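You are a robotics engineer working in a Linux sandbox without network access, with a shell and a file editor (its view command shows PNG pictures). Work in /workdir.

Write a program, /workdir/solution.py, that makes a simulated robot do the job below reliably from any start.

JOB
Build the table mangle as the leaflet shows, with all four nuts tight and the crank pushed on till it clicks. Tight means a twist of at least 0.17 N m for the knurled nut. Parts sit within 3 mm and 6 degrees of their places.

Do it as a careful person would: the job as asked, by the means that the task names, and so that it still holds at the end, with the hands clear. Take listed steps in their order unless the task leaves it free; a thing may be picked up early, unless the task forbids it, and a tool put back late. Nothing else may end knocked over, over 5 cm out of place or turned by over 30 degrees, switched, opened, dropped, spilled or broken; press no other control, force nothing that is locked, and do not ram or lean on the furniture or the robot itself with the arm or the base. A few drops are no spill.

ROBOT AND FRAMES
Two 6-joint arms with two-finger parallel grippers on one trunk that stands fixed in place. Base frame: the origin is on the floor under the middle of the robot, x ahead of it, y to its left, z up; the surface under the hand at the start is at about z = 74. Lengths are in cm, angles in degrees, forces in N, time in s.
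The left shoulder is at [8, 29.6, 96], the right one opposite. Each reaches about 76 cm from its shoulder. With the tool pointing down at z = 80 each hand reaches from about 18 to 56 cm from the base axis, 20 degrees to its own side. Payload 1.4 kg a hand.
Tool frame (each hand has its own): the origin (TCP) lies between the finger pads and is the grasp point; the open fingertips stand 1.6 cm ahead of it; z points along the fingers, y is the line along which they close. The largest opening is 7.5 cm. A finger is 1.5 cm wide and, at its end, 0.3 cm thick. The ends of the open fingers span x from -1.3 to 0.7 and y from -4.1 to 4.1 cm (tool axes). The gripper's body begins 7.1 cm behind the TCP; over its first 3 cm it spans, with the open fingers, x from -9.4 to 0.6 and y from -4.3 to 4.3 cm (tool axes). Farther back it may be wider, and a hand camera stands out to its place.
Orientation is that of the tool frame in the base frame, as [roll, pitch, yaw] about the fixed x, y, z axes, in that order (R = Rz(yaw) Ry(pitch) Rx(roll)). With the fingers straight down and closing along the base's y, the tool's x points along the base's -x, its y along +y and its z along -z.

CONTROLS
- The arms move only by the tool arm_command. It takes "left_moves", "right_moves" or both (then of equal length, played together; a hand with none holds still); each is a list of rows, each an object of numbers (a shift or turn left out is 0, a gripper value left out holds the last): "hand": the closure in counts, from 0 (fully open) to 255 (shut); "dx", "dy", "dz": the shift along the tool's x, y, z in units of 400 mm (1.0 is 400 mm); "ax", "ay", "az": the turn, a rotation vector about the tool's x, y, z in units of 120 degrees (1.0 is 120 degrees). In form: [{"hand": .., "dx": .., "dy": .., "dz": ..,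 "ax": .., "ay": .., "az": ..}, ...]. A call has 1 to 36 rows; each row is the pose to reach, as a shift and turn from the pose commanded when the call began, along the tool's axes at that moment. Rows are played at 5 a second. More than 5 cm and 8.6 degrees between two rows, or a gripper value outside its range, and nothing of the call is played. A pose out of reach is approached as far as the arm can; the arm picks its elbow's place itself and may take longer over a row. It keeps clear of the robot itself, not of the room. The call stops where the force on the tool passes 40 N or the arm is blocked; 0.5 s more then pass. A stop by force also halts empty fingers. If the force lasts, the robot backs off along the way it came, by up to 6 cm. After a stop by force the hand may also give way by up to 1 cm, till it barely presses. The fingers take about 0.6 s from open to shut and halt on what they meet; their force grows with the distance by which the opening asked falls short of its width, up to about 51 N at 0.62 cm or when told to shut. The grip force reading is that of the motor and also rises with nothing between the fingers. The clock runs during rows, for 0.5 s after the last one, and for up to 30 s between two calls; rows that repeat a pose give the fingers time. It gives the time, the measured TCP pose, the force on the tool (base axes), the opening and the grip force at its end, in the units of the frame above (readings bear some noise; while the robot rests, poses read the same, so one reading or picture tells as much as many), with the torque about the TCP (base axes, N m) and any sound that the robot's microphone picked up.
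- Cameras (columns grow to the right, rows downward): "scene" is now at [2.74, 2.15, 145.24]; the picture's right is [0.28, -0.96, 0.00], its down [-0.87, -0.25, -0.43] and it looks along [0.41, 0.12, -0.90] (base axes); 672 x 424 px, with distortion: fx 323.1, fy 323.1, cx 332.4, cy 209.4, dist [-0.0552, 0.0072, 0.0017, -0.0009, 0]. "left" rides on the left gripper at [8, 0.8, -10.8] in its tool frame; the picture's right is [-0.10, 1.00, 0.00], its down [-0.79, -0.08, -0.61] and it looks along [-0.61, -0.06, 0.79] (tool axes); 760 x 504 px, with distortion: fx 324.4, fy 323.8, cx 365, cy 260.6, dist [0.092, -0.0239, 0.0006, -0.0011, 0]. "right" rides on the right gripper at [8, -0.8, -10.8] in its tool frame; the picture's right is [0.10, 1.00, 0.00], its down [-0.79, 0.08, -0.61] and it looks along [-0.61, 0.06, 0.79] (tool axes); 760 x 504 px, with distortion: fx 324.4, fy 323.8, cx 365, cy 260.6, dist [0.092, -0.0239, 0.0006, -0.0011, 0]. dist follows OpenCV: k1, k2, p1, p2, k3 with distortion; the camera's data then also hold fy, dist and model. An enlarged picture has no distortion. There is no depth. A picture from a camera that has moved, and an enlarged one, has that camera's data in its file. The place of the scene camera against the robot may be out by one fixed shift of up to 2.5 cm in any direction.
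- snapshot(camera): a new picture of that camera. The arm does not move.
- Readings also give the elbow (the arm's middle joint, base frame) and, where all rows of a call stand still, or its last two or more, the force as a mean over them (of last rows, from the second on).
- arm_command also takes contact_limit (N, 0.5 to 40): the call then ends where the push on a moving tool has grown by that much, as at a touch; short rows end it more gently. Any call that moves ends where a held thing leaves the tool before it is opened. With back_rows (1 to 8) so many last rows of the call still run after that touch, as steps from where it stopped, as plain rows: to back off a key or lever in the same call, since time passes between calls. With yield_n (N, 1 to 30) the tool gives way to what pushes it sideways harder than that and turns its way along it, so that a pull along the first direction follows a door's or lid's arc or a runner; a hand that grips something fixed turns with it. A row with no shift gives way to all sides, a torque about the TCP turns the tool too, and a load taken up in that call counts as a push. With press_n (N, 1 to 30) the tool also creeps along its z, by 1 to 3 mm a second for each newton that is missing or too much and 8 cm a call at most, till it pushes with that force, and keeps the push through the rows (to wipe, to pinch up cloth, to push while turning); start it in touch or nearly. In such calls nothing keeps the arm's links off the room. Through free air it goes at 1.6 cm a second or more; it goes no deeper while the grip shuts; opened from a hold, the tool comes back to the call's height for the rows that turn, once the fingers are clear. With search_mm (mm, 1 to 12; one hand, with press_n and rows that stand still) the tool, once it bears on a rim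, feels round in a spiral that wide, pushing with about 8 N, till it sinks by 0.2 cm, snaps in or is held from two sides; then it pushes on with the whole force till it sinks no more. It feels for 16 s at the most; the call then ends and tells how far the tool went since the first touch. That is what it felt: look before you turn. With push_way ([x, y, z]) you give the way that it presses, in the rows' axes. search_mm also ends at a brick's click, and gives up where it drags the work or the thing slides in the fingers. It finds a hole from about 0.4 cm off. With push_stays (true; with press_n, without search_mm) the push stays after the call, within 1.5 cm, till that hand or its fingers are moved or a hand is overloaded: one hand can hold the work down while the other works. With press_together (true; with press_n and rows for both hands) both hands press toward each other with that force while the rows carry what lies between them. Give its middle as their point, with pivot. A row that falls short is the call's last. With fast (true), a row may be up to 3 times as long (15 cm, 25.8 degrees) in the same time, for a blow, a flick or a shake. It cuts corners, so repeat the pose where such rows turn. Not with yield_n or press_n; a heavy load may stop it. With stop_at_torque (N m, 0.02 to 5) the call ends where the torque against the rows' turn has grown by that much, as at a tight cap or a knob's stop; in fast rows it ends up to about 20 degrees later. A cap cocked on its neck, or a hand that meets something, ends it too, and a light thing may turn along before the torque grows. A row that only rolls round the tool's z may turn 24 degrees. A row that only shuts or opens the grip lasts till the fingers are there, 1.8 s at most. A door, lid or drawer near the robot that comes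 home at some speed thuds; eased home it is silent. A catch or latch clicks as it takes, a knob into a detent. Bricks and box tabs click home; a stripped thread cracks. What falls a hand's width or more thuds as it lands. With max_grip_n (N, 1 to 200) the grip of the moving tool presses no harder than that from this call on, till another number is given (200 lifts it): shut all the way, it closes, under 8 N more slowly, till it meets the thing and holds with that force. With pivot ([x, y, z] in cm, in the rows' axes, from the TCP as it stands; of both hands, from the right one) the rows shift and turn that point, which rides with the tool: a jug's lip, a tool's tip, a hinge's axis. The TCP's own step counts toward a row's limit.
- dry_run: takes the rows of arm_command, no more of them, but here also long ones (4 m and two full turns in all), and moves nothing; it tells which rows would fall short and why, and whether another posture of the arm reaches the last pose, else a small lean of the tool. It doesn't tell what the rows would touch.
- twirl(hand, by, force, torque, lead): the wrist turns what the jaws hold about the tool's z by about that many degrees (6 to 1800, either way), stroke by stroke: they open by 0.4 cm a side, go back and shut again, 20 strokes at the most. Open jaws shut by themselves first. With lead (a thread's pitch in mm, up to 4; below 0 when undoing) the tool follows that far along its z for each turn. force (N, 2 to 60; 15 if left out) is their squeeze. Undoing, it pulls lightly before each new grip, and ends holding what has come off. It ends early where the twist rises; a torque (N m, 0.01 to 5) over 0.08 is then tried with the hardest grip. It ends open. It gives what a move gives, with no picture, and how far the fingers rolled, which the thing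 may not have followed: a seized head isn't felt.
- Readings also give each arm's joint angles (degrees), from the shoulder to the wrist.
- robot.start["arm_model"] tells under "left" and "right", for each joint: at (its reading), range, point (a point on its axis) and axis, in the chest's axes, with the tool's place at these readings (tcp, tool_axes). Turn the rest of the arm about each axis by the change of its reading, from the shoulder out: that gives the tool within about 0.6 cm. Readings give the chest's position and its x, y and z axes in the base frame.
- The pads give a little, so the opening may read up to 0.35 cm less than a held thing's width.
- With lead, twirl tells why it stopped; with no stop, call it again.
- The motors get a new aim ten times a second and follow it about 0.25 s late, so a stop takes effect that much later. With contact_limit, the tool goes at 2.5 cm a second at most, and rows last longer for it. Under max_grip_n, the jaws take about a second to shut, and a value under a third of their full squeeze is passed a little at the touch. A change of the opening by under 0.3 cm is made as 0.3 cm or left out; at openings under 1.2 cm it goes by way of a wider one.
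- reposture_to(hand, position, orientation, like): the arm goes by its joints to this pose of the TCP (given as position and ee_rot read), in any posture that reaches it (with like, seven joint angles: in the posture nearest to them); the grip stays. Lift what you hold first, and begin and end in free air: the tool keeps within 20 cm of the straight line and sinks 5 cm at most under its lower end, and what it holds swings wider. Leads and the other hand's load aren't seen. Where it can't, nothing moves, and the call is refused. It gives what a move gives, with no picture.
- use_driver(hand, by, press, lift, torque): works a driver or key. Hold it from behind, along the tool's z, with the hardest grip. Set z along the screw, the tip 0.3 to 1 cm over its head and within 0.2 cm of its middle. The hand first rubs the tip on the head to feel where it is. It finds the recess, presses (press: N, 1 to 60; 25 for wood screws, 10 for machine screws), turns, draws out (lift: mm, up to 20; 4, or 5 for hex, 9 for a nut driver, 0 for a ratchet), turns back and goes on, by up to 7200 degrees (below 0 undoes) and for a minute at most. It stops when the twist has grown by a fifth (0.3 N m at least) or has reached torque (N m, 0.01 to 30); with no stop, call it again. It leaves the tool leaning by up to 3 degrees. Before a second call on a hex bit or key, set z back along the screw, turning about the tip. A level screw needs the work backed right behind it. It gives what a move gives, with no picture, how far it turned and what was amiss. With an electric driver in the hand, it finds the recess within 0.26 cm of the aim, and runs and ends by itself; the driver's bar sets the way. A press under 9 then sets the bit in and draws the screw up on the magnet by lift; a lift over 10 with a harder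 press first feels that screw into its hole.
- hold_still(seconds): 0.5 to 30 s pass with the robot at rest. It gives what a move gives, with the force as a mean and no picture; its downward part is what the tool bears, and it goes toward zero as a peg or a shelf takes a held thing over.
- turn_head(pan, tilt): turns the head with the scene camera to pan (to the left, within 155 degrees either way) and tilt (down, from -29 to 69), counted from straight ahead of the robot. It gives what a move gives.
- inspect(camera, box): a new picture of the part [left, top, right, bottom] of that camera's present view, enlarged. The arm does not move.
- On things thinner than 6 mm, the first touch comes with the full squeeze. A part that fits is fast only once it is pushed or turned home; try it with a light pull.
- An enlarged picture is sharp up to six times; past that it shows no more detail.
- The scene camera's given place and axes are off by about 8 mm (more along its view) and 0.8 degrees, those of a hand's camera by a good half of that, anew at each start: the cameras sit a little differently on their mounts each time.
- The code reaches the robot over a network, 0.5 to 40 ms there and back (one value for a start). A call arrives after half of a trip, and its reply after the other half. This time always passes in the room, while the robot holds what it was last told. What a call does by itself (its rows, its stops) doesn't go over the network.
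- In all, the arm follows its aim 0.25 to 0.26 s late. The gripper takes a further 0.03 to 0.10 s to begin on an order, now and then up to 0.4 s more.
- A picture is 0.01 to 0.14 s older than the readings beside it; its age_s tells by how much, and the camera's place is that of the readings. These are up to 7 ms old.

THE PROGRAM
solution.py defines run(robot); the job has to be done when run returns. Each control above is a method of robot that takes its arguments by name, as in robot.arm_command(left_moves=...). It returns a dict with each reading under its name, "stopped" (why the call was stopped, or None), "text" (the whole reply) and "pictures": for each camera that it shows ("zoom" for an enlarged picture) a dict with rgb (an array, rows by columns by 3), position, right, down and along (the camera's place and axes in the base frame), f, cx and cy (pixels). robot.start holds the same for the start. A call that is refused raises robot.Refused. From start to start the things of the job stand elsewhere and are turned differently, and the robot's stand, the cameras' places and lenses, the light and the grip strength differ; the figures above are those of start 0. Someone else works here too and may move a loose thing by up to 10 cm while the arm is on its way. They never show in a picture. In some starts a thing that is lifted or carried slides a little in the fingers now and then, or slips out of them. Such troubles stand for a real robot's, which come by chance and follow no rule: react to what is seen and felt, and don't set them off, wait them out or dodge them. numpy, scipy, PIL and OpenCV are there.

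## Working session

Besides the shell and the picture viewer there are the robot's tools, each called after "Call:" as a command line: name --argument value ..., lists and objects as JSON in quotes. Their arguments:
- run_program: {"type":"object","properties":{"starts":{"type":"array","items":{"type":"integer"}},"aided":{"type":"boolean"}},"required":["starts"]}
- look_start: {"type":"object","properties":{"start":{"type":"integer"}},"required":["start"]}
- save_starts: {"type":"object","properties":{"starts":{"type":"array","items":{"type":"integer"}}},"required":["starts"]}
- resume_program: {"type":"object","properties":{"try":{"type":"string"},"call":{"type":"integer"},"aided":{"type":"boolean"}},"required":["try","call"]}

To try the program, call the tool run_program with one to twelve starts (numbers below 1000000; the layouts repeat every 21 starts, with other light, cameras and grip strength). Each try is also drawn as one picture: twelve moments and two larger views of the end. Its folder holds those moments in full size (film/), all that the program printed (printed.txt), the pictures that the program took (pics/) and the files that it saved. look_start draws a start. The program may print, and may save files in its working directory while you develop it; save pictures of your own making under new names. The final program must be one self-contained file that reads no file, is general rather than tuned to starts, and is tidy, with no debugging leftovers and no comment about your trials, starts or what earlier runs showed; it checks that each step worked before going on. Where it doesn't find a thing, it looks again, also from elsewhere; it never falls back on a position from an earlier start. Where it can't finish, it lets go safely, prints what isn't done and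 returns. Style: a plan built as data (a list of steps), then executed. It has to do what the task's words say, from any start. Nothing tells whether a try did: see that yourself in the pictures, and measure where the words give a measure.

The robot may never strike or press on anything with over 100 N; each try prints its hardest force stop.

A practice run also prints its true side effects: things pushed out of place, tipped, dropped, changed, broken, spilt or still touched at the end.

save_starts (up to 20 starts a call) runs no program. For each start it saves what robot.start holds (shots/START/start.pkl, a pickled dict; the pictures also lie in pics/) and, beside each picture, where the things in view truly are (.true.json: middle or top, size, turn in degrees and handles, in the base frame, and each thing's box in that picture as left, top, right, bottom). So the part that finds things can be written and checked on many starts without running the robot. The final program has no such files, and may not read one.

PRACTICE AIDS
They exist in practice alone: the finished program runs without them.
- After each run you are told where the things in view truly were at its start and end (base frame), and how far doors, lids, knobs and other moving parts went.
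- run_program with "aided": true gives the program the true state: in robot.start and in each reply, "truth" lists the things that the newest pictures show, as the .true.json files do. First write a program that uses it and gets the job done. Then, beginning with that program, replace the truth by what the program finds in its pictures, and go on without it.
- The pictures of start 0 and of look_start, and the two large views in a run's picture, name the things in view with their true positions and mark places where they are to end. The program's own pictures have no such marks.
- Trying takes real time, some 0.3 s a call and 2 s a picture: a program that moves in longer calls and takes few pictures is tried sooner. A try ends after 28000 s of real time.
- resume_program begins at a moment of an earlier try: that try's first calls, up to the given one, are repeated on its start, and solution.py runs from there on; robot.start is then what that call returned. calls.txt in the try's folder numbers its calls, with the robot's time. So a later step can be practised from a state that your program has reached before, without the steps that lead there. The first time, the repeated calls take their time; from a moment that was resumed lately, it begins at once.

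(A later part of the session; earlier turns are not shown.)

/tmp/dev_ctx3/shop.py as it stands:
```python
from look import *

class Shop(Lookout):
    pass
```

```bash
cd /workdir/dev; cat job.py
```

```text
from move import *
from contextlib import suppress

# ---------------------------------------------------------------- the plan

class Step:
    """Something to do with a part: its place in the frame, the way that it comes from, and how far out along it it enters.

    A part is let go at one of its release lengths, with the fingers opened by spare, in any of its free turns.
    It goes in straight, unless it has a path: motions, each with a level force."""

    def __init__(self, action, kind, place, entry, way=UP, releases=(0.,), spare=1., path=(), turns=(np.eye(4),),
                 leeway=(0.6, 0.5, 5.)):
        self.action, self.kind, self.place, self.entry, self.way = action, kind, place, entry, np.array(way, float)
        self.releases, self.spare, self.path, self.turns, self.leeway = releases, spare, path, turns, leeway

    def home(self, place):
        """The part's right place, in the turn that is nearest to some pose."""
        if len(self.turns) > 1:
            return self.place @ turn_x(heading(place[1:3, 1]))
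        return self.kind.nearest(self.place, place)

    def seats(self, place):
        """The poses in which a part may have come to sit: anywhere on its way in, and a large one also canted."""
        home, shape = self.home(place), self.kind.shape
        lengths = np.arange(-THREAD * (self.kind is NUT), self.entry + 0.5, 0.3)
        seats = [shift(*self.way * length) @ home @ turn for length in lengths for turn in self.turns]
        if not self.kind.small and len(self.turns) == 1:
            seats += [raised(home, length / 2) @ turn(sign * math.degrees(length / 2 / half)) for length in lengths[1:] for sign in (1, -1)
                      for turn, half in ((turn_y, shape.hi[0]), (turn_x, shape.hi[1])) if length < 0.4 * half]
        return seats

    def misfit(self, place):
        """How far a pose stands out along the way in, lies beside it, and is tilted."""
        home = self.home(place)
        shifts = apply(place, self.kind.shape.corners) - apply(home, self.kind.shape.corners)
        return (shifts @ self.way).max(), np.linalg.norm(np.cross(shifts.mean(0), self.way)), gap(place, home)[1]


ENDS = (CHEEK, -CHEEK)
STUDS = [(x, y) for x in ENDS for y in (STUD, -STUD)]
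DRIVE_AXIS, TOP_AXIS, NUT_SEAT, THREAD = 8.2, 13.15, 20.12, 0.6
CRANK_PLACE, HUB_END, HANDLE, HANDLE_RADIUS = shift(15.1, 0, DRIVE_AXIS), (2.92, 0, 0), (6.5, 0, -5.7), 1.45
SHAFT_TIP, HUB_TIP, FLOAT = 14.4, 18.25, 0.18
# The pan goes between its ribs with one corner first, is pushed against the end rib, then against the side rib, and laid flat.
PAN_CORNER = shift(10, -2.75, BASE_TOP)
ROCKING = [(PAN_CORNER @ shift(x, y, z) @ turn_y(pitch) @ turn_x(roll) @ inv(PAN_CORNER), force) for x, y, z, pitch, roll, *force in
           [(-0.45, 0.45, 0.85, 4, 9, 0, 0), (-0.45, 0.45, 0, 4, 9, 0, 0), (0, 0.45, 0, 3.5, 9, 3.5, 0), (0, 0.45, 0.22, 3, 9, 3.5, 0),
            (0, 0.45, 0.1, 0, 9, 3.5, 0), (0, 0, 0.05, 0, 9, 2.5, -4), (0, 0, 0.27, 0, 9, 2.5, -4), (0, 0, 0.12, 0, 0, 2.5, -4),
            (0, 0, -0.2, 0, 0, 1, -2), (0, 0, -0.2, 0, 0, 0, 0)]]
PLAN = [Step('set_up', FRAME, np.eye(4), 0.),
        Step('fit', PAN, shift(z=BASE_TOP), 0.5, path=ROCKING, leeway=(0.26, 0.3, 3.5)),
        *[Step('fit', WOOD, shift(x, 0, SLOT_FLOOR), 10.65, releases=(7., 7.7, 8.4, 9.1)) for x in ENDS],
        Step('fit', DRIVE_ROLLER, shift(z=DRIVE_AXIS), 8.85),
        Step('fit', TOP_ROLLER, shift(z=TOP_AXIS), 3.9),
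        Step('turn', FRAME, np.eye(4), 0.),
        *[Step('fit', BRASS, shift(x, 0, 13.5), 2.75, releases=(0.8, 1.4)) for x in ENDS],
        *[Step('fit', SPRING, shift(x, 0, 16.5), 1.2, spare=0.8, leeway=(0.7, 0.6, 10.)) for x in ENDS],
        Step('fit', RAIL, shift(z=SPACER_TOP), 2.1),
        *[step for x, y in STUDS for step in (Step('fit', NUT, shift(x, y, NUT_SEAT + THREAD), 0.7, releases=(0.1,), leeway=(0.55, 0.3, 8.)),
                                              Step('tighten', NUT, shift(x, y, NUT_SEAT), THREAD, spare=1.1))],
        *[Step('fit', BOARD, shift(0, y, BRACKET_TOP), 1.5, releases=(0., 0.7), spare=0.7, leeway=(0.45, 0.5, 5.))
          for y in (BOARD_PEG, -BOARD_PEG)],
        Step('fit', CRANK, CRANK_PLACE, 2.1, way=(1, 0, 0), releases=(0.5,), turns=ABOUT_X, leeway=(1.7, 0.5, 8.)),
        Step('click', CRANK, CRANK_PLACE, 2.1, way=(1, 0, 0), turns=ABOUT_X),
        Step('centre', DRIVE_ROLLER, shift(z=DRIVE_AXIS), 0.),
        Step('hang', CRANK, CRANK_PLACE, 0.)]
PRESSED = (WOOD, BRASS, DRIVE_ROLLER, TOP_ROLLER, RAIL, BOARD)
HOVER, BRINK, PECK, POKE_RUN_UP, UNFIT = 1.2, 0.35, 0.14, 4., 30.
PECKS = [[(0, 0)], [(0, 0), (-1, 0), (1, 0), (-2, 0), (2, 0)], [(0, -1), (0, 1), (-3, 0), (3, 0)], [(-1, -1), (1, 1), (-1, 1), (1, -1)],
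         [(-4, 0), (4, 0), (0, -2), (0, 2)]]
PITCH, LEAST_STROKE, LONGEST_STROKE = 0.1, 60., 112.5
RUNNING_GRIP, SEATING_TWIST, TIGHT_TWIST, LEAST_TWIST = 25., 0.18, 0.36, 0.28


def step_for(kind):
    """The first step that deals with a part of some kind."""
    return next(step for step in PLAN if step.kind is kind)


# ---------------------------------------------------------------- fitting the parts

class Fitter(Mover):
    """Fits parts into the frame."""

    def gauge(self, arm, first):
        """Measures the frame and the held part in the same pictures."""
        thing = arm.held
        thing.T = arm.T @ arm.in_hand
        views = [self.pictured(arm, thing, 2.5)] + ([arm.look()] if thing.kind.small else [])
        if not any(self.see_held(arm, views, slide) for slide in (0.12, 0.5, 1.2)[first:]):
            raise Trouble(f'the {thing.kind.name} is not to be made out in the fingers')
        side = self.side_view(thing)
        if self.see_frame(views, 0.4 if first else 0.12, side, arm) < 0.25:
            raise Astray('the frame is not where it was')
        if first and side and not thing.kind.small:
            self.see_held(arm, views + side, 0.4)
            self.see_frame(views, 0.12, side, arm)

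    def on_way(self, arm, step, place, length):
        """The pose of the tool with its part some length out from its place."""
        return self.frame.T @ shift(*step.way * length) @ place @ inv(arm.in_hand)

    def length_out(self, arm, step, place):
        return step.way @ (inv(self.frame.T) @ arm.T @ arm.in_hand - place)[:3, 3]

    def approach(self, arm, step, place):
        """Carries the held part to where its way in begins, far enough out for the errors of the map."""
        lengths = step.entry + HOVER + np.arange(0, 6.1, 0.75)
        q, room = arm.joints(np.array([self.on_way(arm, step, place, length) for length in lengths]))
        clear = arm.free(q, self.relief(), arm.opening, 1.2, apply(arm.in_hand, step.kind.skin), shy=False)
        self.go(arm, self.on_way(arm, step, place, lengths[np.argmax(clear | (np.r_[room[1:], 0] < 4))]))

    def align(self, arm, step, place, release):
        """Brings the held part to the brink of its way in, till the pictures ask for no more change."""
        length, first = max(step.entry + HOVER, self.length_out(arm, step, place)), None
        for _ in range(6):
            before = self.on_way(arm, step, place, length)
            if first:
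                self.set_frame(first[0])
                arm.in_hand = first[1]
            self.gauge(arm, not first)
            distance, angle = gap(before @ arm.in_hand, self.on_way(arm, step, place, length) @ arm.in_hand)
            change = distance + math.radians(angle) * step.kind.shape.radius
            trace('align', step.kind.name, length, change, untwist(inv(self.frame.T @ place) @ arm.held.T) * UNITS, 'sag', arm.sag * UNITS)  #DEV
            if not first:
                self.check_room(arm, step, place, release)
            elif change < 0.15:
                break
            if change > 0.6:
                arm.reach(self.on_way(arm, step, place, length), 0.5)
            if not first and length < step.entry + HOVER + 1.6:
                first = self.frame.T, arm.in_hand
            length = step.entry + (BRINK if first else HOVER)
            arm.reach(self.on_way(arm, step, place, length), 0.3 if first else 0.8)

    def lower(self, arm, step, place, release):
        """Takes the held part along its way to where it is let go. Returns whether it got there."""
        if step.path:
            for motion, force in step.path:
                if arm.push(self.frame.T @ motion @ place @ inv(twist(arm.sag) @ arm.in_hand), self.frame.T[:3, :2] @ force):
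                    return False
                trace('rock', untwist(inv(self.frame.T @ step.place) @ arm.T @ arm.in_hand @ inv(place) @ step.place) * UNITS, np.array(arm['wrist_force']) @ self.frame.T[:3, :3])  #DEV
            trace('rocked', untwist(inv(self.frame.T @ place) @ arm.T @ arm.in_hand) * UNITS, np.array(arm['wrist_force']))  #DEV
            return self.length_out(arm, step, place) < 0.6
        length, end = step.entry + BRINK, release - 0.12
        while length > end:
            length = max(end, length - (0.9 if length > step.entry - 1 or length < 2 else 2.))
            arm.feel(self.on_way(arm, step, place, length), 0.2 if length > step.entry - 1 else 0.4, 22.)
            trace('lower', length, untwist(inv(self.frame.T @ place) @ arm.T @ arm.in_hand) * UNITS, np.array(arm['wrist_force']))  #DEV
            if self.length_out(arm, step, place) > length + 0.25 and not self.is_in(arm, step, place, release):
                return False
        return True

    def is_in(self, arm, step, place, release):
        """Whether the held part is at the end of its way, as far as the arm's readings tell."""
        return self.length_out(arm, step, place) < release + min(0.5, (step.entry - release) / 2)

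    def check_room(self, arm, step, place, release):
        """Raises Trouble if the hand would meet the frame on the way in, as the part lies in the fingers."""
        motions = [shift(*step.way * length) for length in np.arange(release, step.entry + 1, 0.7)] + [motion for motion, _ in step.path]
        room = min(FRAME.shape.distance(apply(motion @ place @ inv(arm.in_hand), hand(arm.opening)[2])).min() for motion in motions)
        trace('room', room)  #DEV
        if room < 0:
            raise Trouble(f'the {step.kind.name} lies badly in the fingers')

    def insert(self, arm, step, place, release):
        """Puts the held part in; where it catches, draws it back and tries a little to one side."""
        self.approach(arm, step, place)
        for pecks in PECKS:
            self.check_grip(arm)
            self.align(arm, step, place, release)
            sideways = unit(np.cross(step.way, (arm.held.centre - (arm.T @ arm.mount)[:3, 3]) @ self.frame.T[:3, :3]))
            for a, b in pecks:
                aim = shift(*PECK * (a * np.cross(sideways, step.way) + b * sideways)) @ place
                if a or b:
                    arm.reach(self.on_way(arm, step, aim, step.entry + BRINK), 0.3)
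                if self.lower(arm, step, aim, release):
                    with suppress(Trouble):
                        self.gauge(arm, False)
                    trace('in?', untwist(inv(self.frame.T @ place) @ arm.T @ arm.in_hand) * UNITS)  #DEV
                    if step.path or self.is_in(arm, step, place, release):
                        return
                arm.reach(self.on_way(arm, step, aim, step.entry + HOVER), 0.6)
        raise Trouble(f'the {step.kind.name} does not go in')

    def try_stud(self, arm, step, place):
        """Makes sure that a held nut bears on the thread of its stud."""
        arm.glide([raised(arm.aim, -0.65)] * 2, 0.2, contact_limit=16.)
        trace('stud', self.length_out(arm, step, place), np.array(arm['wrist_force']))  #DEV
        if self.length_out(arm, step, place) < -0.45:
            raise Trouble('the nut has missed its stud')
        arm.move(arm.T @ inv(twist(arm.sag)))

    def see_fitted(self, arm, thing, step):
        """Measures where a part has come to sit. Returns the score of the fit and the pose in the frame's coordinates."""
        views = [arm.look()] + ([self.pictured(arm, thing, 2.)] if thing.kind.small else [])
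        side = self.side_view(thing)
        if self.see_frame(views, 0.3, side, arm, thing) < 0.25:
            raise Astray('the frame is not where it was')
        starts = list(self.frame.T @ step.seats(thing.place))
        hold = stiffness(0.2, (2. if len(step.turns) == 1 else 10., 2., 2.))
        score, T, _ = best_fit(views + side, thing.shape, starts, hold, 0.1 if len(step.turns) == 1 else 0.3, self.cover(thing), 6, 0.04)
        trace('fitted', thing.kind.name, score, untwist(inv(self.frame.T @ step.home(inv(self.frame.T) @ T)) @ T) * UNITS, view=views[-1], items=[(thing.shape, T)])  #DEV
        return score, inv(self.frame.T) @ T

    def assign(self, thing, place):
        thing.place, thing.T = place, self.frame.T @ place

    def look_at(self, thing):
        """Brings a hand's camera to where it has a good view of a fitted part. Returns the arm."""
        return self.visit(apply(thing.T, thing.kind.skin[::1 + len(thing.kind.skin) // 20]), 16, 26) or self.left

    def verify(self, arm, thing, step):
        """Checks that a part sits in its place, and presses it down if it has stuck on its way there.

        Otherwise the part counts as loose again, and Trouble is raised."""
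        misfits = []
        for attempt in range(3):
            arm = arm if arm and not attempt else self.look_at(thing)
            score, place = self.see_fitted(arm, thing, step)
            trace('verify', score, step.misfit(place))  #DEV
            misfits += [step.misfit(place)] * bool(score > 0.4)
            if score > 0.4 and np.less([misfits[-1], np.median(misfits, 0)], step.leeway).all():
                self.assign(thing, place if thing.kind is CRANK else step.home(place))
                return
            if attempt == 1 and score > 0.4 and thing.kind in PRESSED:
                self.assign(thing, place)
                top = np.r_[apply(place, thing.shape.centre)[:2], apply(place, thing.shape.corners)[:, 2].max()]
                with suppress(NoGrip):
                    self.poke(top, -step.way, 7.)
                    misfits.clear()
        thing.place, thing.T = None, self.frame.T @ place
        if score < 0.4:
            self.lose(thing, arm)
        raise Trouble(f'the {thing.kind.name} does not sit in its place')

    def poke_for(self, spot, way, relief, n=12000):
        """The cost, the arm and the tool's pose that suit best to press on a spot with the shut fingertips.

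        The spot, the way of the push and the pose are given in the frame's coordinates."""
        F, options = self.frame.T, []
        pointing = unit(way + 0.7 * self.rng.normal(size=(n, 3)))
        poses = fingertip_poses(np.array(spot), pointing[pointing @ way > 0], self.rng)
        for arm in self.arms:
            T = poses[arm.joints(F @ poses)[1] > 6][:500]
            q, room = arm.joints(np.array([F @ shift(*-way * length) @ T for length in np.linspace(0.8, POKE_RUN_UP, 3)]))
< truncated lines 248-262 >
...@ T)
        direction, clicked, force, gone = self.frame.T[:3, :3] @ way, arm.clicked, 0., -1.
        arm.feel(self.frame.T @ T)
        for _ in range(30):
            off = (inv(self.frame.T) @ arm.T - T)[:3, 3]
            trace('poked', force, -direction @ arm['wrist_force'], off, gap(self.frame.T @ T, arm.T)[1], arm.clicked)  #DEV
            force, gone = force + 2.5 * (off @ way < gone + 0.1), off @ way
            if arm.clicked != clicked or force > most or gone > depth - 0.05 or np.linalg.norm(np.cross(off, way)) > 1.2:
                break
            if arm.push(self.frame.T @ shift(*way * min(gone + 0.25, depth)) @ T, force * direction):
                break
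        arm.push(arm.T, 0 * UP)
        arm.move(self.frame.T @ shift(*-way * POKE_RUN_UP) @ T, 1.)
        arm.settle()

    def adjust(self, measure, leeway, most):
        """Pokes at the assembly till a measure, which gives the spot, the way and the distance to go, is within some leeway."""
        extra, last = 0., None
        for _ in range(5):
            spot, way, distance = measure()
            if distance < leeway:
                return
            extra, last = extra + 0.15 if last is not None and last @ way > 0 else 0., way
            self.poke(spot, way, most, distance + extra)
        raise Trouble('a part does not stay where it is pushed')

    def crank_cost(self):
        """How hard it will be to fit the crank, press it home and let it hang, as the frame stands."""
        step, relief = step_for(CRANK), self.relief(*[t for t in self.of_kind(*PARTS) if t not in self.assembly])
        costs = [UNFIT, self.poke_for(apply(CRANK_PLACE, HUB_END), -step.way, relief)[0],
                 min(10, self.poke_for((-SHAFT_TIP, 0, DRIVE_AXIS), step.way, relief)[0] / 2)]
        with suppress(NoGrip):
            costs[0] = cheapest(list(self.stations(step, relief)))[0].costs.min()
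        clear = self.relief(*self.of_kind(*PARTS)).clear(apply(self.frame.T @ CRANK_PLACE @ np.array(ABOUT_X), CRANK.skin), 0.5, 0)
        trace('crank end', level(self.frame.T), np.array(costs), clear.mean())  #DEV
        return min(UNFIT, sum(costs) + 3 * (not clear.all()) + UNFIT * (not clear[0]))

    def set_up(self, step):
        """Puts the frame within reach, and lets its x point to the end at which the crank is better fitted."""
        self.place_frame()
        rollers, poses, costs = self.find(DRIVE_ROLLER), self.frame.T @ HALF_TURN, []
        for T in poses:
            self.set_frame(T)
            cost = UNFIT
            with suppress(NoGrip):
                cost = self.legs_for(rollers, list(self.stations(step_for(DRIVE_ROLLER), self.relief(*self.of_kind(*PARTS[1:])))))[3]
            costs.append(min(cost, UNFIT) + self.crank_cost())
            trace('roller end', cost, costs[-1])  #DEV
        self.set_frame(poses[np.argmin(costs)])

    def turn(self, step):
        """Moves the frame again if the crank is out of reach; with the rollers off their cradle there is more room."""
        if self.crank_cost() >= UNFIT:
            self.place_frame()

    def click(self, step):
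        """Presses the crank home."""
        crank = self.fitted_before(step)
        if not self.left.clicked:
            self.poke(apply(crank.place, HUB_END), -step.way, 30.)
        self.verify(None, crank, PLAN[PLAN.index(step) - 1])
        if not self.left.clicked:
            raise Trouble('the crank does not click')

    def crank_swing(self):
        """Where, which way and how far the crank's handle has to be pushed to hang straight down."""
        step = step_for(CRANK)
        crank = self.fitted(step)
        score, place = self.see_fitted(self.look_at(crank), crank, step)
        if score < 0.35:
            raise Trouble('the crank is not to be made out')
        self.assign(crank, place)
        angle = heading(place[1:3, 1])
        way = turn_x(angle - np.clip(angle, -30, 30) / 2)[:3, 1] * -np.sign(angle)
        trace('swing', angle)  #DEV
        return apply(place, HANDLE) - HANDLE_RADIUS * way, way, math.radians(min(30, abs(angle))) * -HANDLE[2]

    def hang(self, step):
        """Turns the crank till it hangs straight down."""
        self.adjust(self.crank_swing, 0.4, 12.)

    def end_float(self):
        """Where, which way and how far the roller that has slid most along its axis has to be pushed back."""
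        steps, floats = [step_for(DRIVE_ROLLER), step_for(TOP_ROLLER)], []
        tips = np.vstack([apply(self.frame.T @ step.place, ring(circle(0.6), 0, -SHAFT_TIP - 0.3)[::3]) for step in steps])
        arm = self.visit(tips, 16, 24) or self.left
        views = [arm.look(tips, 3.), arm.look()]
        if self.see_frame(views, 0.4, self.side_view(), arm) < 0.25:
            raise Astray('the frame is not where it was')
        for step in steps:
            starts = [self.frame.T @ shift(x) @ step.place for x in np.arange(-0.45, 0.46, 0.15)]
            score, T, _ = best_fit(views[:1], SHAFT_END, starts, stiffness((0.3, 0.05, 0.05), 0.1), 0.06, self.cover(self.fitted(step)), 4, 0.035)
            trace('float', score, (inv(self.frame.T) @ T)[:3, 3], view=views[0], items=[(SHAFT_END, T)])  #DEV
            if score < 0.35:
                raise Trouble(f'the end of the {step.kind.name} is not to be made out')
            floats.append((inv(self.frame.T) @ T)[0, 3])
        k = int(abs(floats[0]) < FLOAT)
        tip = -SHAFT_TIP if floats[k] < 0 else (HUB_TIP, SHAFT_TIP)[k]
        return apply(steps[k].place, (tip + floats[k], 0, 0)), np.array([-np.sign(floats[k]), 0, 0]), abs(floats[k])

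    def centre(self, step):
        """Pushes the rollers back to the middle, from where the push on the crank has slid them."""
        self.adjust(self.end_float, FLOAT, 20.)

    def stations(self, step, relief):
        """The poses at which the part of a step may be let go, each with its release length."""
        stations, F = {}, self.frame.T
        for k, release in enumerate(step.releases):
            motions = [shift(*step.way * length) for length in np.linspace(0, step.entry + HOVER - release, 4)]
            motions += [raised(motion, 0.8) for motion, _ in step.path]
            if step.action == 'tighten':
                motions += [shift(z=length) @ step.place @ turn_z(-angle) @ inv(step.place)
                            for length in (0, step.entry) for angle in np.linspace(0, LEAST_STROKE, 3)]
            for turn in step.turns:
                T = F @ shift(*step.way * release) @ step.place @ turn
                stations[Station(step.kind, T, self.arms, relief, F @ motions @ inv(F), step.spare, k)] = release
        return stations

    def find(self, kind):
        """The loose things of some kind; what is missing is looked for first."""
        self.take_stock([kind])
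        loose = [t for t in self.of_kind(kind) if t.place is None]
        if not loose:
            self.seen[:] = False
            raise Trouble(f'no {kind.name} is to be seen')
        return [t for t in loose if self.in_frame(t)] or loose

    def fit(self, step):
        """Fetches a part, puts it in its place, lets go and checks how it sits."""
        arm, thing = None, self.fitted(step)
        if thing is None:
            things = self.find(step.kind)
            stations = self.stations(step, self.relief(*things))
            arm, station, T = self.fetch(things, list(stations))
            thing, place = arm.held, shift(*-step.way * stations[station]) @ inv(self.frame.T) @ T
            self.left.clicked = self.right.clicked = False
            self.insert(arm, step, place, stations[station])
            if step.kind is NUT:
                self.try_stud(arm, step, place)
            arm.open(arm.width + step.spare)
            arm.held = None
            self.assign(thing, place)
            arm.withdraw(raised(arm.aim, 3))
        self.verify(arm, thing, step)

    def fitted(self, step):
        """The part that has been put in the place of a step, or None."""
        placed = [t for t in self.of_kind(step.kind) if t.place is not None]
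        return next((t for t in placed if np.linalg.norm((t.place - step.place)[:2, 3]) < 2.5), None)

    def fitted_before(self, step):
        """The part that the step before has fitted; that step is done again if the part has come loose."""
        if self.fitted(step) is None:
            self.fit(PLAN[PLAN.index(step) - 1])
        return self.fitted(step)

    def stroke_angles(self, arm, step, place, relief):
        """The angles about its stud through which a nut can be turned in one stroke."""
        angles = np.arange(-LONGEST_STROKE, LONGEST_STROKE + 1, 7.5)
        q, room = arm.joints(np.array([[self.on_way(arm, step, place @ turn_z(-a), length) for a in angles] for length in (0, step.entry)]))
        ok = ((room > 4) & arm.free(q, relief, arm.width + step.spare, shy=False)).all(0)
        ok |= (angles >= 0) & (angles <= LEAST_STROKE)
        stretch = np.cumsum(~ok)
        angles = angles[ok & (stretch == stretch[len(angles) // 2])]
        return angles[np.abs(angles - np.median(angles) - 1) <= LONGEST_STROKE / 2 + 3.7]

    def see_nut(self, arm, nut, step, length, careful=False):
        """Measures how far a nut on its stud stands over its seat."""
        views = [self.pictured(arm, nut, 3.5)]
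        side = self.side_view(nut) if careful else []
        self.see_frame(views + [arm.look()] if careful else views, 0.3 if careful else 0.1, side, arm)
        views += side
        starts = [self.frame.T @ shift(z=length + dz) @ step.place for dz in np.arange(-0.6, 0.61, 0.2)]
        score, T, _ = best_fit(views, nut.shape, starts, stiffness((0.005, 0.005, 0.3), 0.2), 0.07, self.cover(nut), 3, 0.035)
        length = (inv(self.frame.T @ step.place) @ T)[2, 3]
        trace('nut', score, length, view=views[0], items=[(nut.shape, T)])  #DEV
        if score < 0.4:
            arm.withdraw(raised(arm.aim, 3))
            self.verify(None, nut, PLAN[PLAN.index(step) - 1])
            raise Trouble('the nut is not to be made out on its stud')
        self.assign(nut, shift(z=max(length, 0)) @ step.place)
        return length

    def try_twist(self, arm, poses):
        """Turns a nut by small steps with the hardest grip till it resists as a tight one. Returns the greatest twist."""
        arm.close()
        twists = []
        for T in between(poses[0], poses[4], 1., 2.5):
            arm.move([T] * 2)
            twists.append(arm['torque'][2])
            if twists[-1] > TIGHT_TWIST or len(twists) > 3 and max(twists) < SEATING_TWIST:
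                break
        trace('twists', np.array(twists))  #DEV
        return np.mean(sorted(twists)[-2:])

    def tighten(self, step):
        """Runs a nut down its stud stroke by stroke, and turns it tight."""
        nut = self.fitted_before(step)
        relief = self.relief(nut)
        station, k, turn, g = cheapest(list(self.stations(step, relief)))
        arm, place = self.arms[k], step.place @ NUT.turns[turn]
        arm.in_hand, arm.width = inv(NUT.grips[g]), NUT.widths[g]
        angles, opening = self.stroke_angles(arm, step, place, relief), arm.width + step.spare
        self.go(arm, self.on_way(arm, step, place, step.entry + HOVER + 0.6), opening)
        length = self.see_nut(arm, nut, step, (nut.place - step.place)[2, 3], True)
        arm.reach(self.on_way(arm, step, place, length))
        arm.sweep_through([self.on_way(arm, step, place @ turn_z(-a), length) for a in angles[angles <= 0][::-1]])
        seated, advance = False, PITCH * np.ptp(angles) / 360
        for count in range(int(2 * THREAD / advance)):
            if count % 5 == 0 or seated:
                length = self.see_nut(arm, nut, step, length)
            poses = [self.on_way(arm, step, place @ turn_z(-a), max(0, length) - 0.04) for a in angles]
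            if gap(arm.aim, poses[0])[0] > 0.08:
                arm.move(poses[0])
            if (seated or length < -0.12) and self.try_twist(arm, poses) > LEAST_TWIST and length < 0.22:
                arm.move(arm.T)
                arm.open(opening)
                arm.withdraw(raised(arm.aim, 3))
                return
            now = int(np.argmin([gap(T, arm.aim)[1] for T in poses]))
            seated = arm.sweep_through(poses[now:], 255, max_grip_n=RUNNING_GRIP, stop_at_torque=SEATING_TWIST)
            trace('stroke', length, untwist(inv(poses[-1]) @ arm.T) * UNITS, np.array(arm['wrist_force']), arm['torque'][2], arm['width'])  #DEV
            now = int(np.argmin([gap(T, arm.aim)[1] for T in poses]))
            arm.sweep_through(poses[now::-1], closure_for(opening))
            length -= advance
        raise Trouble('the nut does not come tight')

    def recover(self, trouble):
        """Gets the hands clear and empty after a trouble."""
        for arm in self.arms:
            if arm.held:
                with suppress(Trouble):
                    self.check_grip(arm)
            arm.back_off(self.relief())
            if arm.held:
                arm.shunned.append(arm.destination)
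                self.put_down(arm)
        if isinstance(trouble, Astray):
            self.refind_frame()
            self.follow_frame(self.look_at(self.frame), 1.5)

    def persist(self, action, *arguments, tries=24):
        """Does something, and begins it again after each trouble."""
        last = None
        for _ in range(tries):
            try:
                if last:
                    self.recover(last)
                return action(*arguments)
            except (Trouble, self.robot.Refused, ValueError) as trouble:
                trace('TROUBLE', trouble if isinstance(trouble, Trouble) else traceback.format_exc())  #DEV
                last = trouble
        raise Trouble(last)

    def prepare(self):
        """Maps the table, and learns the errors of the arms and their cameras."""
        self.persist(self.map_table, tries=3)
        for arm, count in zip(self.arms, (9, 7)):
            arm.find_mount()
            self.persist(self.calibrate, arm, count, tries=3)
            self.persist(self.park, arm)
        self.persist(self.survey)
        self.persist(self.sweep, PARTS)

    def clear_hands(self):
        """Lets go of everything safely, and takes the hands away from the work."""
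        with suppress(Trouble):
            self.persist(self.recover, None, tries=3)
        for arm in self.arms:
            with suppress(Trouble):
                self.persist(self.park, arm, 60, tries=3)


def run(robot):
    fitter, steps = Fitter(robot), list(PLAN)
    try:
        fitter.prepare()
        while steps:
            fitter.persist(getattr(fitter, steps[0].action), steps[0])
            steps.pop(0)
    except Trouble as trouble:
        print(f'Gave up: {trouble}. Not done: ' + ', '.join(f'{step.action} ({step.kind.name})' for step in steps) + '.')
    else:
        print('The mangle is built.')
    fitter.clear_hands()
```

```bash
cd /workdir/dev; cat shop.py
```

```text
from look import *

# ---------------------------------------------------------------- taking and putting

UP = np.array([0., 0, 1])
REGRIP_COST, TIPPED_COST, SHUNNED_COST, BLIND_COST = 6., 1.5, 4., 4.


def lean_of(T):
    """How far tools lean forward about their closing line."""
    return np.degrees(np.arctan2(-T[..., 2, 0], -T[..., 2, 2]))


def off_table(T):
    """Tools turned back into the leans that keep the hand off the table."""
    excess = lean_of(T) - np.clip(lean_of(T), -30, 50)
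    out = np.array(T)
    out[..., :3, :3] = T[..., :3, :3] @ spin(1, np.radians(excess))
    return out, np.abs(excess)


def over(T, height):
    """Poses of the tool above some grips, in the plane of the pads."""
    out = np.array(T)
    out[..., :3, 3] += unit(UP - T[..., 2, 1, None] * T[..., :3, 1]) * height
    return out


def least_score(kind):
    """How well a close picture has to bear out a thing of some kind."""
    return 0.2 if kind is SPRING else 0.28


def between_pads(in_hand, grip):
    """The nearest pose in the hand that the pads allow: that of the grip but for a slide and a swing."""
    return twist(untwist(in_hand @ grip) * (1, 0, 1, 0, 1, 0)) @ inv(grip)


class Station:
    """A pose of a part, and what each turn and grip costs each arm there; infinite where it cannot be used.

    A loose part is lifted from there, any other goes through some motions."""

    def __init__(self, kind, T, arms, relief, motions=None, spare=None, cost=0.):
        loose = motions is None
        self.kind, self.T, self.arms, self.relief, self.way = kind, T, arms, relief, UP if loose else unit(motions[1, :3, 3])
        self.openings = np.minimum(FULL_OPENING, kind.widths + (spare or kind.spare))
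        tools = T @ kind.turns[:, None] @ kind.grips
        tools, self.tipped = off_table(tools) if loose else (tools, np.zeros(tools.shape[:2]))
        roll, lean = np.abs(tools[..., 2, 1]), np.abs(lean_of(tools))
        self.usable = (self.tipped < (20 if kind.small else 3)) & (roll < 0.55) & (lean < 51)
        tools = tools[self.usable]
        self.paths = np.array([over(tools, height) for height in (0, 1.5, 3.5, 6)]) if loose else motions[:, None] @ tools
        self.paths[..., 2, 3] += self.tipped[self.usable] / 50
        base = (cost + kind.costs / 2 + (lean / 25) ** 2 + 8 * roll + TIPPED_COST * (self.tipped > 3))[self.usable]
        self.costs, self.checked = np.full((len(arms),) + roll.shape, np.inf), [False] * len(arms)
        for costs, arm in zip(self.costs, arms):
            room = arm.joints(self.paths[[0, *range(3, len(self.paths))]])[1].min(0, initial=99)
            cramped = (0.25 if loose else 0.7) * np.maximum(0, 12 - room)
            costs[self.usable] = np.where(room > 2.5, base + cramped + SHUNNED_COST * arm.shuns(self.paths[0]), np.inf)

    def check(self, k):
        """Rules out the grips with which an arm would touch something, or its camera would look the wrong way."""
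        arm, costs = self.arms[k], self.costs[k][self.usable]
        openings = np.broadcast_to(self.openings, self.usable.shape)[self.usable]
        for opening in np.unique(openings):
            index = np.nonzero(np.isfinite(costs) & (openings == opening))[0]
            q = arm.joints(self.paths[:, index])[0]
            for margin, cost in ((0., np.inf), (0.15, 0.8), (0.4, 0.3)):
                costs[index[~arm.free(q, self.relief, opening, margin, shy=False).all(0)]] += cost
        cameras = self.paths[-1] @ arm.mount
        eyes = cameras[:, :3, 3]
        costs += BLIND_COST * ROBOT_BODY.blocks(apply(self.T, self.kind.shape.centre) + 0 * eyes, eyes, 0.5)
        costs[cameras[:, :3, 2] @ self.way > 0.1] = np.inf
        self.costs[k][self.usable], self.checked[k] = costs, True

    def taking(self):
        return np.where(self.tipped > 3, np.inf, self.costs)


def cheapest(stations, extra=0.):
    """The station, and the numbers of the arm, the turn and the grip, that cost least."""
    while True:
        station = min(stations, key=lambda s: (s.costs + extra).min())
        k, turn, g = np.unravel_index(np.argmin(station.costs + extra), station.costs.shape)
        if not np.isfinite((station.costs + extra)[k, turn, g]):
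            raise NoGrip(f'no pose of the hand suits the {station.kind.name}')
        if station.checked[k]:
            return station, k, turn, g
        station.check(k)


def cheapest_legs(start, stops, goals):
    """Carries (arm's number, grip, from, to) from the start to one of the goals, by way of at most three stops."""
    while True:
        layers, totals = [[start]], []
        lying, back = np.zeros(1), []
        for _ in range(4 if stops else 1):
            held = lying[:, None, None] + np.array([s.taking().min(1) for s in layers[-1]])
            done = held.min(0) + np.array([s.costs.min(1) for s in goals])
            totals.append((done.min(), len(layers), np.unravel_index(np.argmin(done), done.shape)))
            back.append(held.argmin(0))
            if stops:
                put = (held.min(0) + np.array([s.costs.min(1) for s in stops])).reshape(len(stops), -1)
                lying = put.min(1) + REGRIP_COST
                back.append(np.array(np.unravel_index(put.argmin(1), held.shape[1:])).T)
                layers.append(stops)
        total, count, (index, k, g) = min(totals, key=lambda t: t[0])
        if not np.isfinite(total):
            return None, total
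        legs, end = [], goals[index]
        for n in reversed(range(count)):
            index = back[2 * n][k, g]
            legs.insert(0, (k, g, layers[n][index], end))
            if n:
                end, (k, g) = stops[index], back[2 * n - 1][index]
        unchecked = [(s, k) for k, _, *ends in legs for s in ends if not s.checked[k]]
        if not unchecked:
            return legs, total
        unchecked[0][0].check(unchecked[0][1])


class Shop(Lookout):
    """Takes things up and puts them down."""

    def pictured(self, arm, thing, spare):
        return arm.look(apply(thing.T, thing.shape.corners), spare)

    def refine(self, thing, views, spread):
        """Brings the pose of a thing that lies still up to date."""
        steps = np.arange(-2, 3) * spread / 2
        hold = stiffness((spread, spread, 0.2), (1.2, 1.2, 8 * spread + 1), pose(thing.T[:3, :3].T, thing.shape.centre))
        starts = [shift(a, b) @ thing.T for a in steps for b in steps] if spread > 0.3 else [thing.T]
        score, T, _ = best_fit(views, thing.shape, starts, hold, max(0.1, spread / 3), self.cover(thing), 4, 0.04, thing.T)
        trace('refine', thing.kind.name, score, T[:3, 3] - thing.T[:3, 3], gap(T, thing.T)[1], view=views[0], items=[(thing.shape, T)])  #DEV
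        thing.T = slid_toward(views[0], thing.shape, T, thing.centre, 1 + 5 * spread) if thing.kind is SPRING else T
        return score

    def lose(self, thing, arm=None):
        """Strikes a thing off the map, and looks for it from where an arm stands."""
        self.things.remove(thing)
        self.seen &= np.linalg.norm((self.grid - thing.centre)[..., :2], axis=-1) > 14 + thing.shape.radius
        self.last_place, self.dropped = thing.centre, thing.kind.small and self.in_frame(thing)
        if arm and thing.kind.small:
            arm.open(FULL_OPENING)
            self.take_in(self.scan(arm.look(), self.ground(thing.centre), arm.tint, detail=13),
                         lambda point: self.scan(arm.look(point[None], 3.5), point, arm.tint), 35)

    def rival(self, scan, thing):
        """The small part that a scan shows best near a thing, or None."""
        found = self.identify(scan, thing.kind.paint, thing.centre, 1., 4)
        for point in scan.blobs(thing.kind.paint):
            if 0.8 < np.linalg.norm((point - thing.centre)[:2]) < 3.5 and not (found and found.score > 0.5):
                found = max(found, self.identify(scan, thing.kind.paint, point, 1., 4), key=lambda t: t.score if t else 0)
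        return found

    def confirm(self, arm, thing):
        """Looks closely at a loose thing. Raises Trouble if it does not lie as the map had it."""
        kind, before = thing.kind, thing.T
        view = self.pictured(arm, thing, 2.5)
        scan = self.scan(view, thing.centre, arm.tint, thing, detail=28 if kind.small else 18)
        thing.score, shown = self.refine(thing, [view], 0.8 if kind.small else 1.), 1.
        if not self.in_frame(thing):
            thing.score, shown = scan.agreement(kind, thing.T, 0.04 if kind.small else 0.07)
            found = self.rival(scan, thing) if kind.small and shown > 0.5 else None
            if found and found.kind is NUT and collar_misread(view, found.T):
                found.score -= 0.15
            trace('confirm', kind.name, thing.score, shown, *([found.kind.name, found.score, likeness(kind, found.T, thing.T)] if found else []))  #DEV
            if found and found.score > max(0.25, thing.score + 0.03):
                if kind is WOOD and found.T[:3, 2] @ before[:3, 2] < -0.5:
                    found.T = WOOD.turned_over(found.T)
                T = found.kind.nearest(found.T, before)
                if found.kind is not kind or gap(T, before)[1] > 14:
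                    self.things[self.things.index(thing)] = found
                    raise Trouble(f'the {kind.name} lies otherwise than it seemed')
                thing.score, thing.T = found.score, T
                self.refine(thing, [view], 0.2)
        if shown < 0.2:
            thing.T = before
        elif thing.score < least_score(kind):
            thing.T = before
            self.lose(thing, arm)
            raise Trouble(f'the {kind.name} is no longer where it was')
        elif likeness(kind, thing.T, before) > (2 if kind.small else 2.5):
            raise Trouble(f'the {kind.name} has been moved')
        elif shown > 0.8 and (kind is WOOD and seat_misread(view, thing.T) or kind is NUT and collar_misread(view, thing.T)):
            thing.T = kind.turned_over(thing.T)
            raise Trouble(f'the {kind.name} lies the other way round')

    def check_grip(self, arm):
        """Raises Trouble if the held thing has left the fingers."""
        if arm['width'] < arm.width - 0.6:
            thing, arm.held = arm.held, None
            thing.T = arm.T @ arm.in_hand
            self.lose(thing, arm)
            raise Trouble(f'the {thing.kind.name} has slipped out of the fingers')

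    def take(self, arm, thing, grip, width):
        """Grips a thing after looking at it again, and lifts it."""
        kind = thing.kind
        arm.shunned.append(thing.T @ grip)
        self.go(arm, over(thing.T @ grip, 6), width + kind.spare)
        arm.shunned.pop()
        self.confirm(arm, thing)
        arm.shunned.append(thing.T @ grip)
        arm.reach(over(thing.T @ grip, 2.2))
        before, view = thing.T, self.pictured(arm, thing, 0.8)
        if len(in_sight(view, thing.shape, thing.T)[0]) > 40 and self.refine(thing, [view], 0.15) < least_score(kind):
            thing.T = before
            arm.withdraw(over(arm.aim, 4))
            self.lose(thing, arm)
            raise Trouble(f'the {kind.name} has been moved')
        if not arm.feel(thing.T @ grip) or gap(arm.T, thing.T @ grip)[0] > 0.6:
            arm.commanded = arm.measured
            arm.withdraw(over(arm.aim, 6))
            raise Trouble(f'the fingers met something on their way round the {kind.name}')
        arm.close()
        trace('gripped', kind.name, arm['width'], arm['finger_force'], untwist(inv(thing.T @ grip) @ arm.T) * UNITS)  #DEV
        if abs(arm['width'] + 0.1 - width) > 0.4:
            arm.open(width + kind.spare)
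            arm.withdraw(over(arm.aim, 6))
            raise Trouble(f'the fingers did not close on the {kind.name}')
        arm.shunned.pop()
        arm.held, arm.grip, arm.width, arm.in_hand = thing, grip, arm['width'], between_pads(inv(arm.T) @ thing.T, grip)
        arm.destination = arm.T
        arm.withdraw(over(arm.aim, 4))
        self.check_grip(arm)

    def hold_of(self, arm, slide, swing):
        """What is known of a held thing's pose: the pads fix it but for a slide and a swing between them."""
        return stiffness((slide, 0.04, slide), (0.6, swing, 0.6), inv(arm.in_hand))

    def see_held(self, arm, views, slide):
        """Measures how a thing lies in the fingers. Returns whether it was made out."""
        thing, T = arm.held, views[0].tool
        steps = np.arange(-1, 2) if slide > 0.2 else [0]
        swings = np.arange(-2, 3) * 6 * slide if slide > (0.6 if thing.kind is SPRING else 0.2) else [0]
        in_hand = between_pads(arm.in_hand, arm.grip) if slide > 0.2 else arm.in_hand
        starts = [T @ shift(a * slide, 0, b * slide) @ turn_y(c) @ in_hand for a in steps for b in steps for c in swings]
        hold = self.hold_of(arm, slide, 0.3 if thing.kind is SPRING else 20 * slide)
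        score, U, _ = best_fit(views, thing.shape, starts, hold, max(0.06, slide / 3), self.cover(thing), 5, 0.035, T @ in_hand)
        trace('held', thing.kind.name, score, untwist(inv(T) @ U @ arm.grip) * UNITS, view=views[-1], items=[(thing.shape, U), (self.frame.shape, self.frame.T)])  #DEV
        if score < (0.45 if slide < 0.2 else 0.38 if slide < 1 else 0.25):
            return False
        if thing.kind is SPRING:
            U = slid_toward(views[0], thing.shape, U, apply(T @ arm.in_hand, thing.shape.centre), 2.5)
        thing.T, arm.in_hand = U, inv(T) @ U
        return True

    def put(self, arm, T):
        """Sets the held thing down at a pose on the table."""
        thing = arm.held
        for height in (4, 0):
            goals = [off_table(U)[0] for U in (T @ inv(arm.in_hand), *between(T @ inv(arm.in_hand), T @ arm.grip, 9., 5.))]
            goals = [raised(U, height + TABLE + 0.03 - apply(U @ arm.in_hand, thing.shape.corners)[:, 2].min()) for U in goals]
            goal = next((U for U in goals if arm.joints(U)[1] > 1), goals[-1])
            if height:
                self.go(arm, goal)
                self.check_grip(arm)
                thing.T = arm.T @ arm.in_hand
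                views = [self.pictured(arm, thing, 2.)]
                any(self.see_held(arm, views, slide) for slide in (0.4, 1.2))
        arm.feel(goal)
        thing.T, arm.held = T, None
        arm.open(arm.width + thing.kind.spare)
        arm.withdraw(over(arm.aim, 6))

    def put_down(self, arm):
        """Sets the held thing down on the nearest bare spot that suits the grip."""
        thing, relief = arm.held, self.relief()
        thing.T = arm.T @ arm.in_hand
        others = np.full((2, 1, len(thing.kind.grips)), np.inf)
        others[self.arms.index(arm), :, np.argmin(np.abs(thing.kind.grips - arm.grip).sum((1, 2)))] = 0
        stop, _, turn, _ = cheapest([Station(thing.kind, T, self.arms, relief, cost=c) for c, T in self.free_poses(thing)], others)
        self.put(arm, stop.T @ thing.kind.turns[turn])

    def free_poses(self, thing, keep_off=(), count=420):
        """Poses in which a thing could be set down on bare table within reach, each with a cost."""
        kind, relief = thing.kind, Relief([(t.shape, t.T) for t in self.things if t is not thing] + list(keep_off))
        spots = self.grid[inset(self.outline, self.grid) > 3][::2]
        left, right = (np.interp(np.linalg.norm((spots - foot(side))[:, :2], axis=-1), (19, 25, 45, 56), (0, 1, 1, 0))
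                       for side in SIDES)
        spots, ease = spots[left + right > 0], (left + right + 6 * left * right)[left + right > 0]
        lying = [turn_z(yaw) @ rest for rest in kind.stands for yaw in kind.yaws(rest, 30)]
        poses = []
        for R in lying:
            points = spots[:, None] + apply(R, kind.skin[::1 + len(kind.skin) // 90]) * (1, 1, 0)
            room = sum((relief.under(points, margin) < TABLE + 0.05).all(1) for margin in (1.4, 3., 5.))
            weight = ease * room ** 2 * (inset(self.outline, points).min(1) > 1.5)
            for k in np.argsort(self.rng.exponential(size=len(spots)) / (weight + 1e-9))[:min(60, count // len(lying))]:
                if weight[k]:
                    poses.append((0.4 * (3 - room[k]) + np.linalg.norm(spots[k] - thing.centre) / 80, shift(*spots[k]) @ R))
        return poses

    def legs_for(self, things, goals):
        """The thing that is best got to one of some stations, and its carries."""
        starts = [Station(t.kind, t.T, self.arms, self.relief(t)) for t in things]
        ways = [cheapest_legs(start, [], goals) for start in starts]
        for k, (thing, start) in enumerate(zip(things, starts)):
            if min(cost for _, cost in ways) > REGRIP_COST + 1 and np.isfinite(start.taking()).any():
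                stops = [Station(thing.kind, T, self.arms, start.relief, cost=c) for c, T in self.free_poses(thing)]
                ways[k] = cheapest_legs(start, stops, goals)
        k = int(np.argmin([cost for _, cost in ways]))
        if ways[k][0] is None:
            raise NoGrip(f'no grip is to be had on the {things[0].kind.name}')
        return things[k], starts[k], *ways[k]

    def bring(self, things, goals):
        """Gets one of some things into a hand with a grip that suits one of some stations, regripping if need be.

        Returns the arm, the station and the pose that the thing is to have there."""
        kind = things[0].kind
        for _ in range(7):
            thing, start, legs, cost = self.legs_for(things, goals)
            k, g, _, end = legs[0]
            arm, grip, width = self.arms[k], kind.grips[g], kind.widths[g]
            thing.T = thing.T @ kind.turns[np.argmin(start.taking()[k, :, g])]
            T = end.T @ kind.turns[np.argmin(end.costs[k, :, g])]
            trace('legs', kind.name, len(legs), cost, arm.side, 'leans', lean_of(thing.T @ grip), lean_of(T @ grip), thing.centre, T[:3, 3])  #DEV
            self.take(arm, thing, grip, width)
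            arm.destination = T @ grip
            if len(legs) == 1:
                return arm, end, T
            self.put(arm, T)
            things = [thing]
        raise Trouble(f'the {kind.name} does not come to lie as it should')
```

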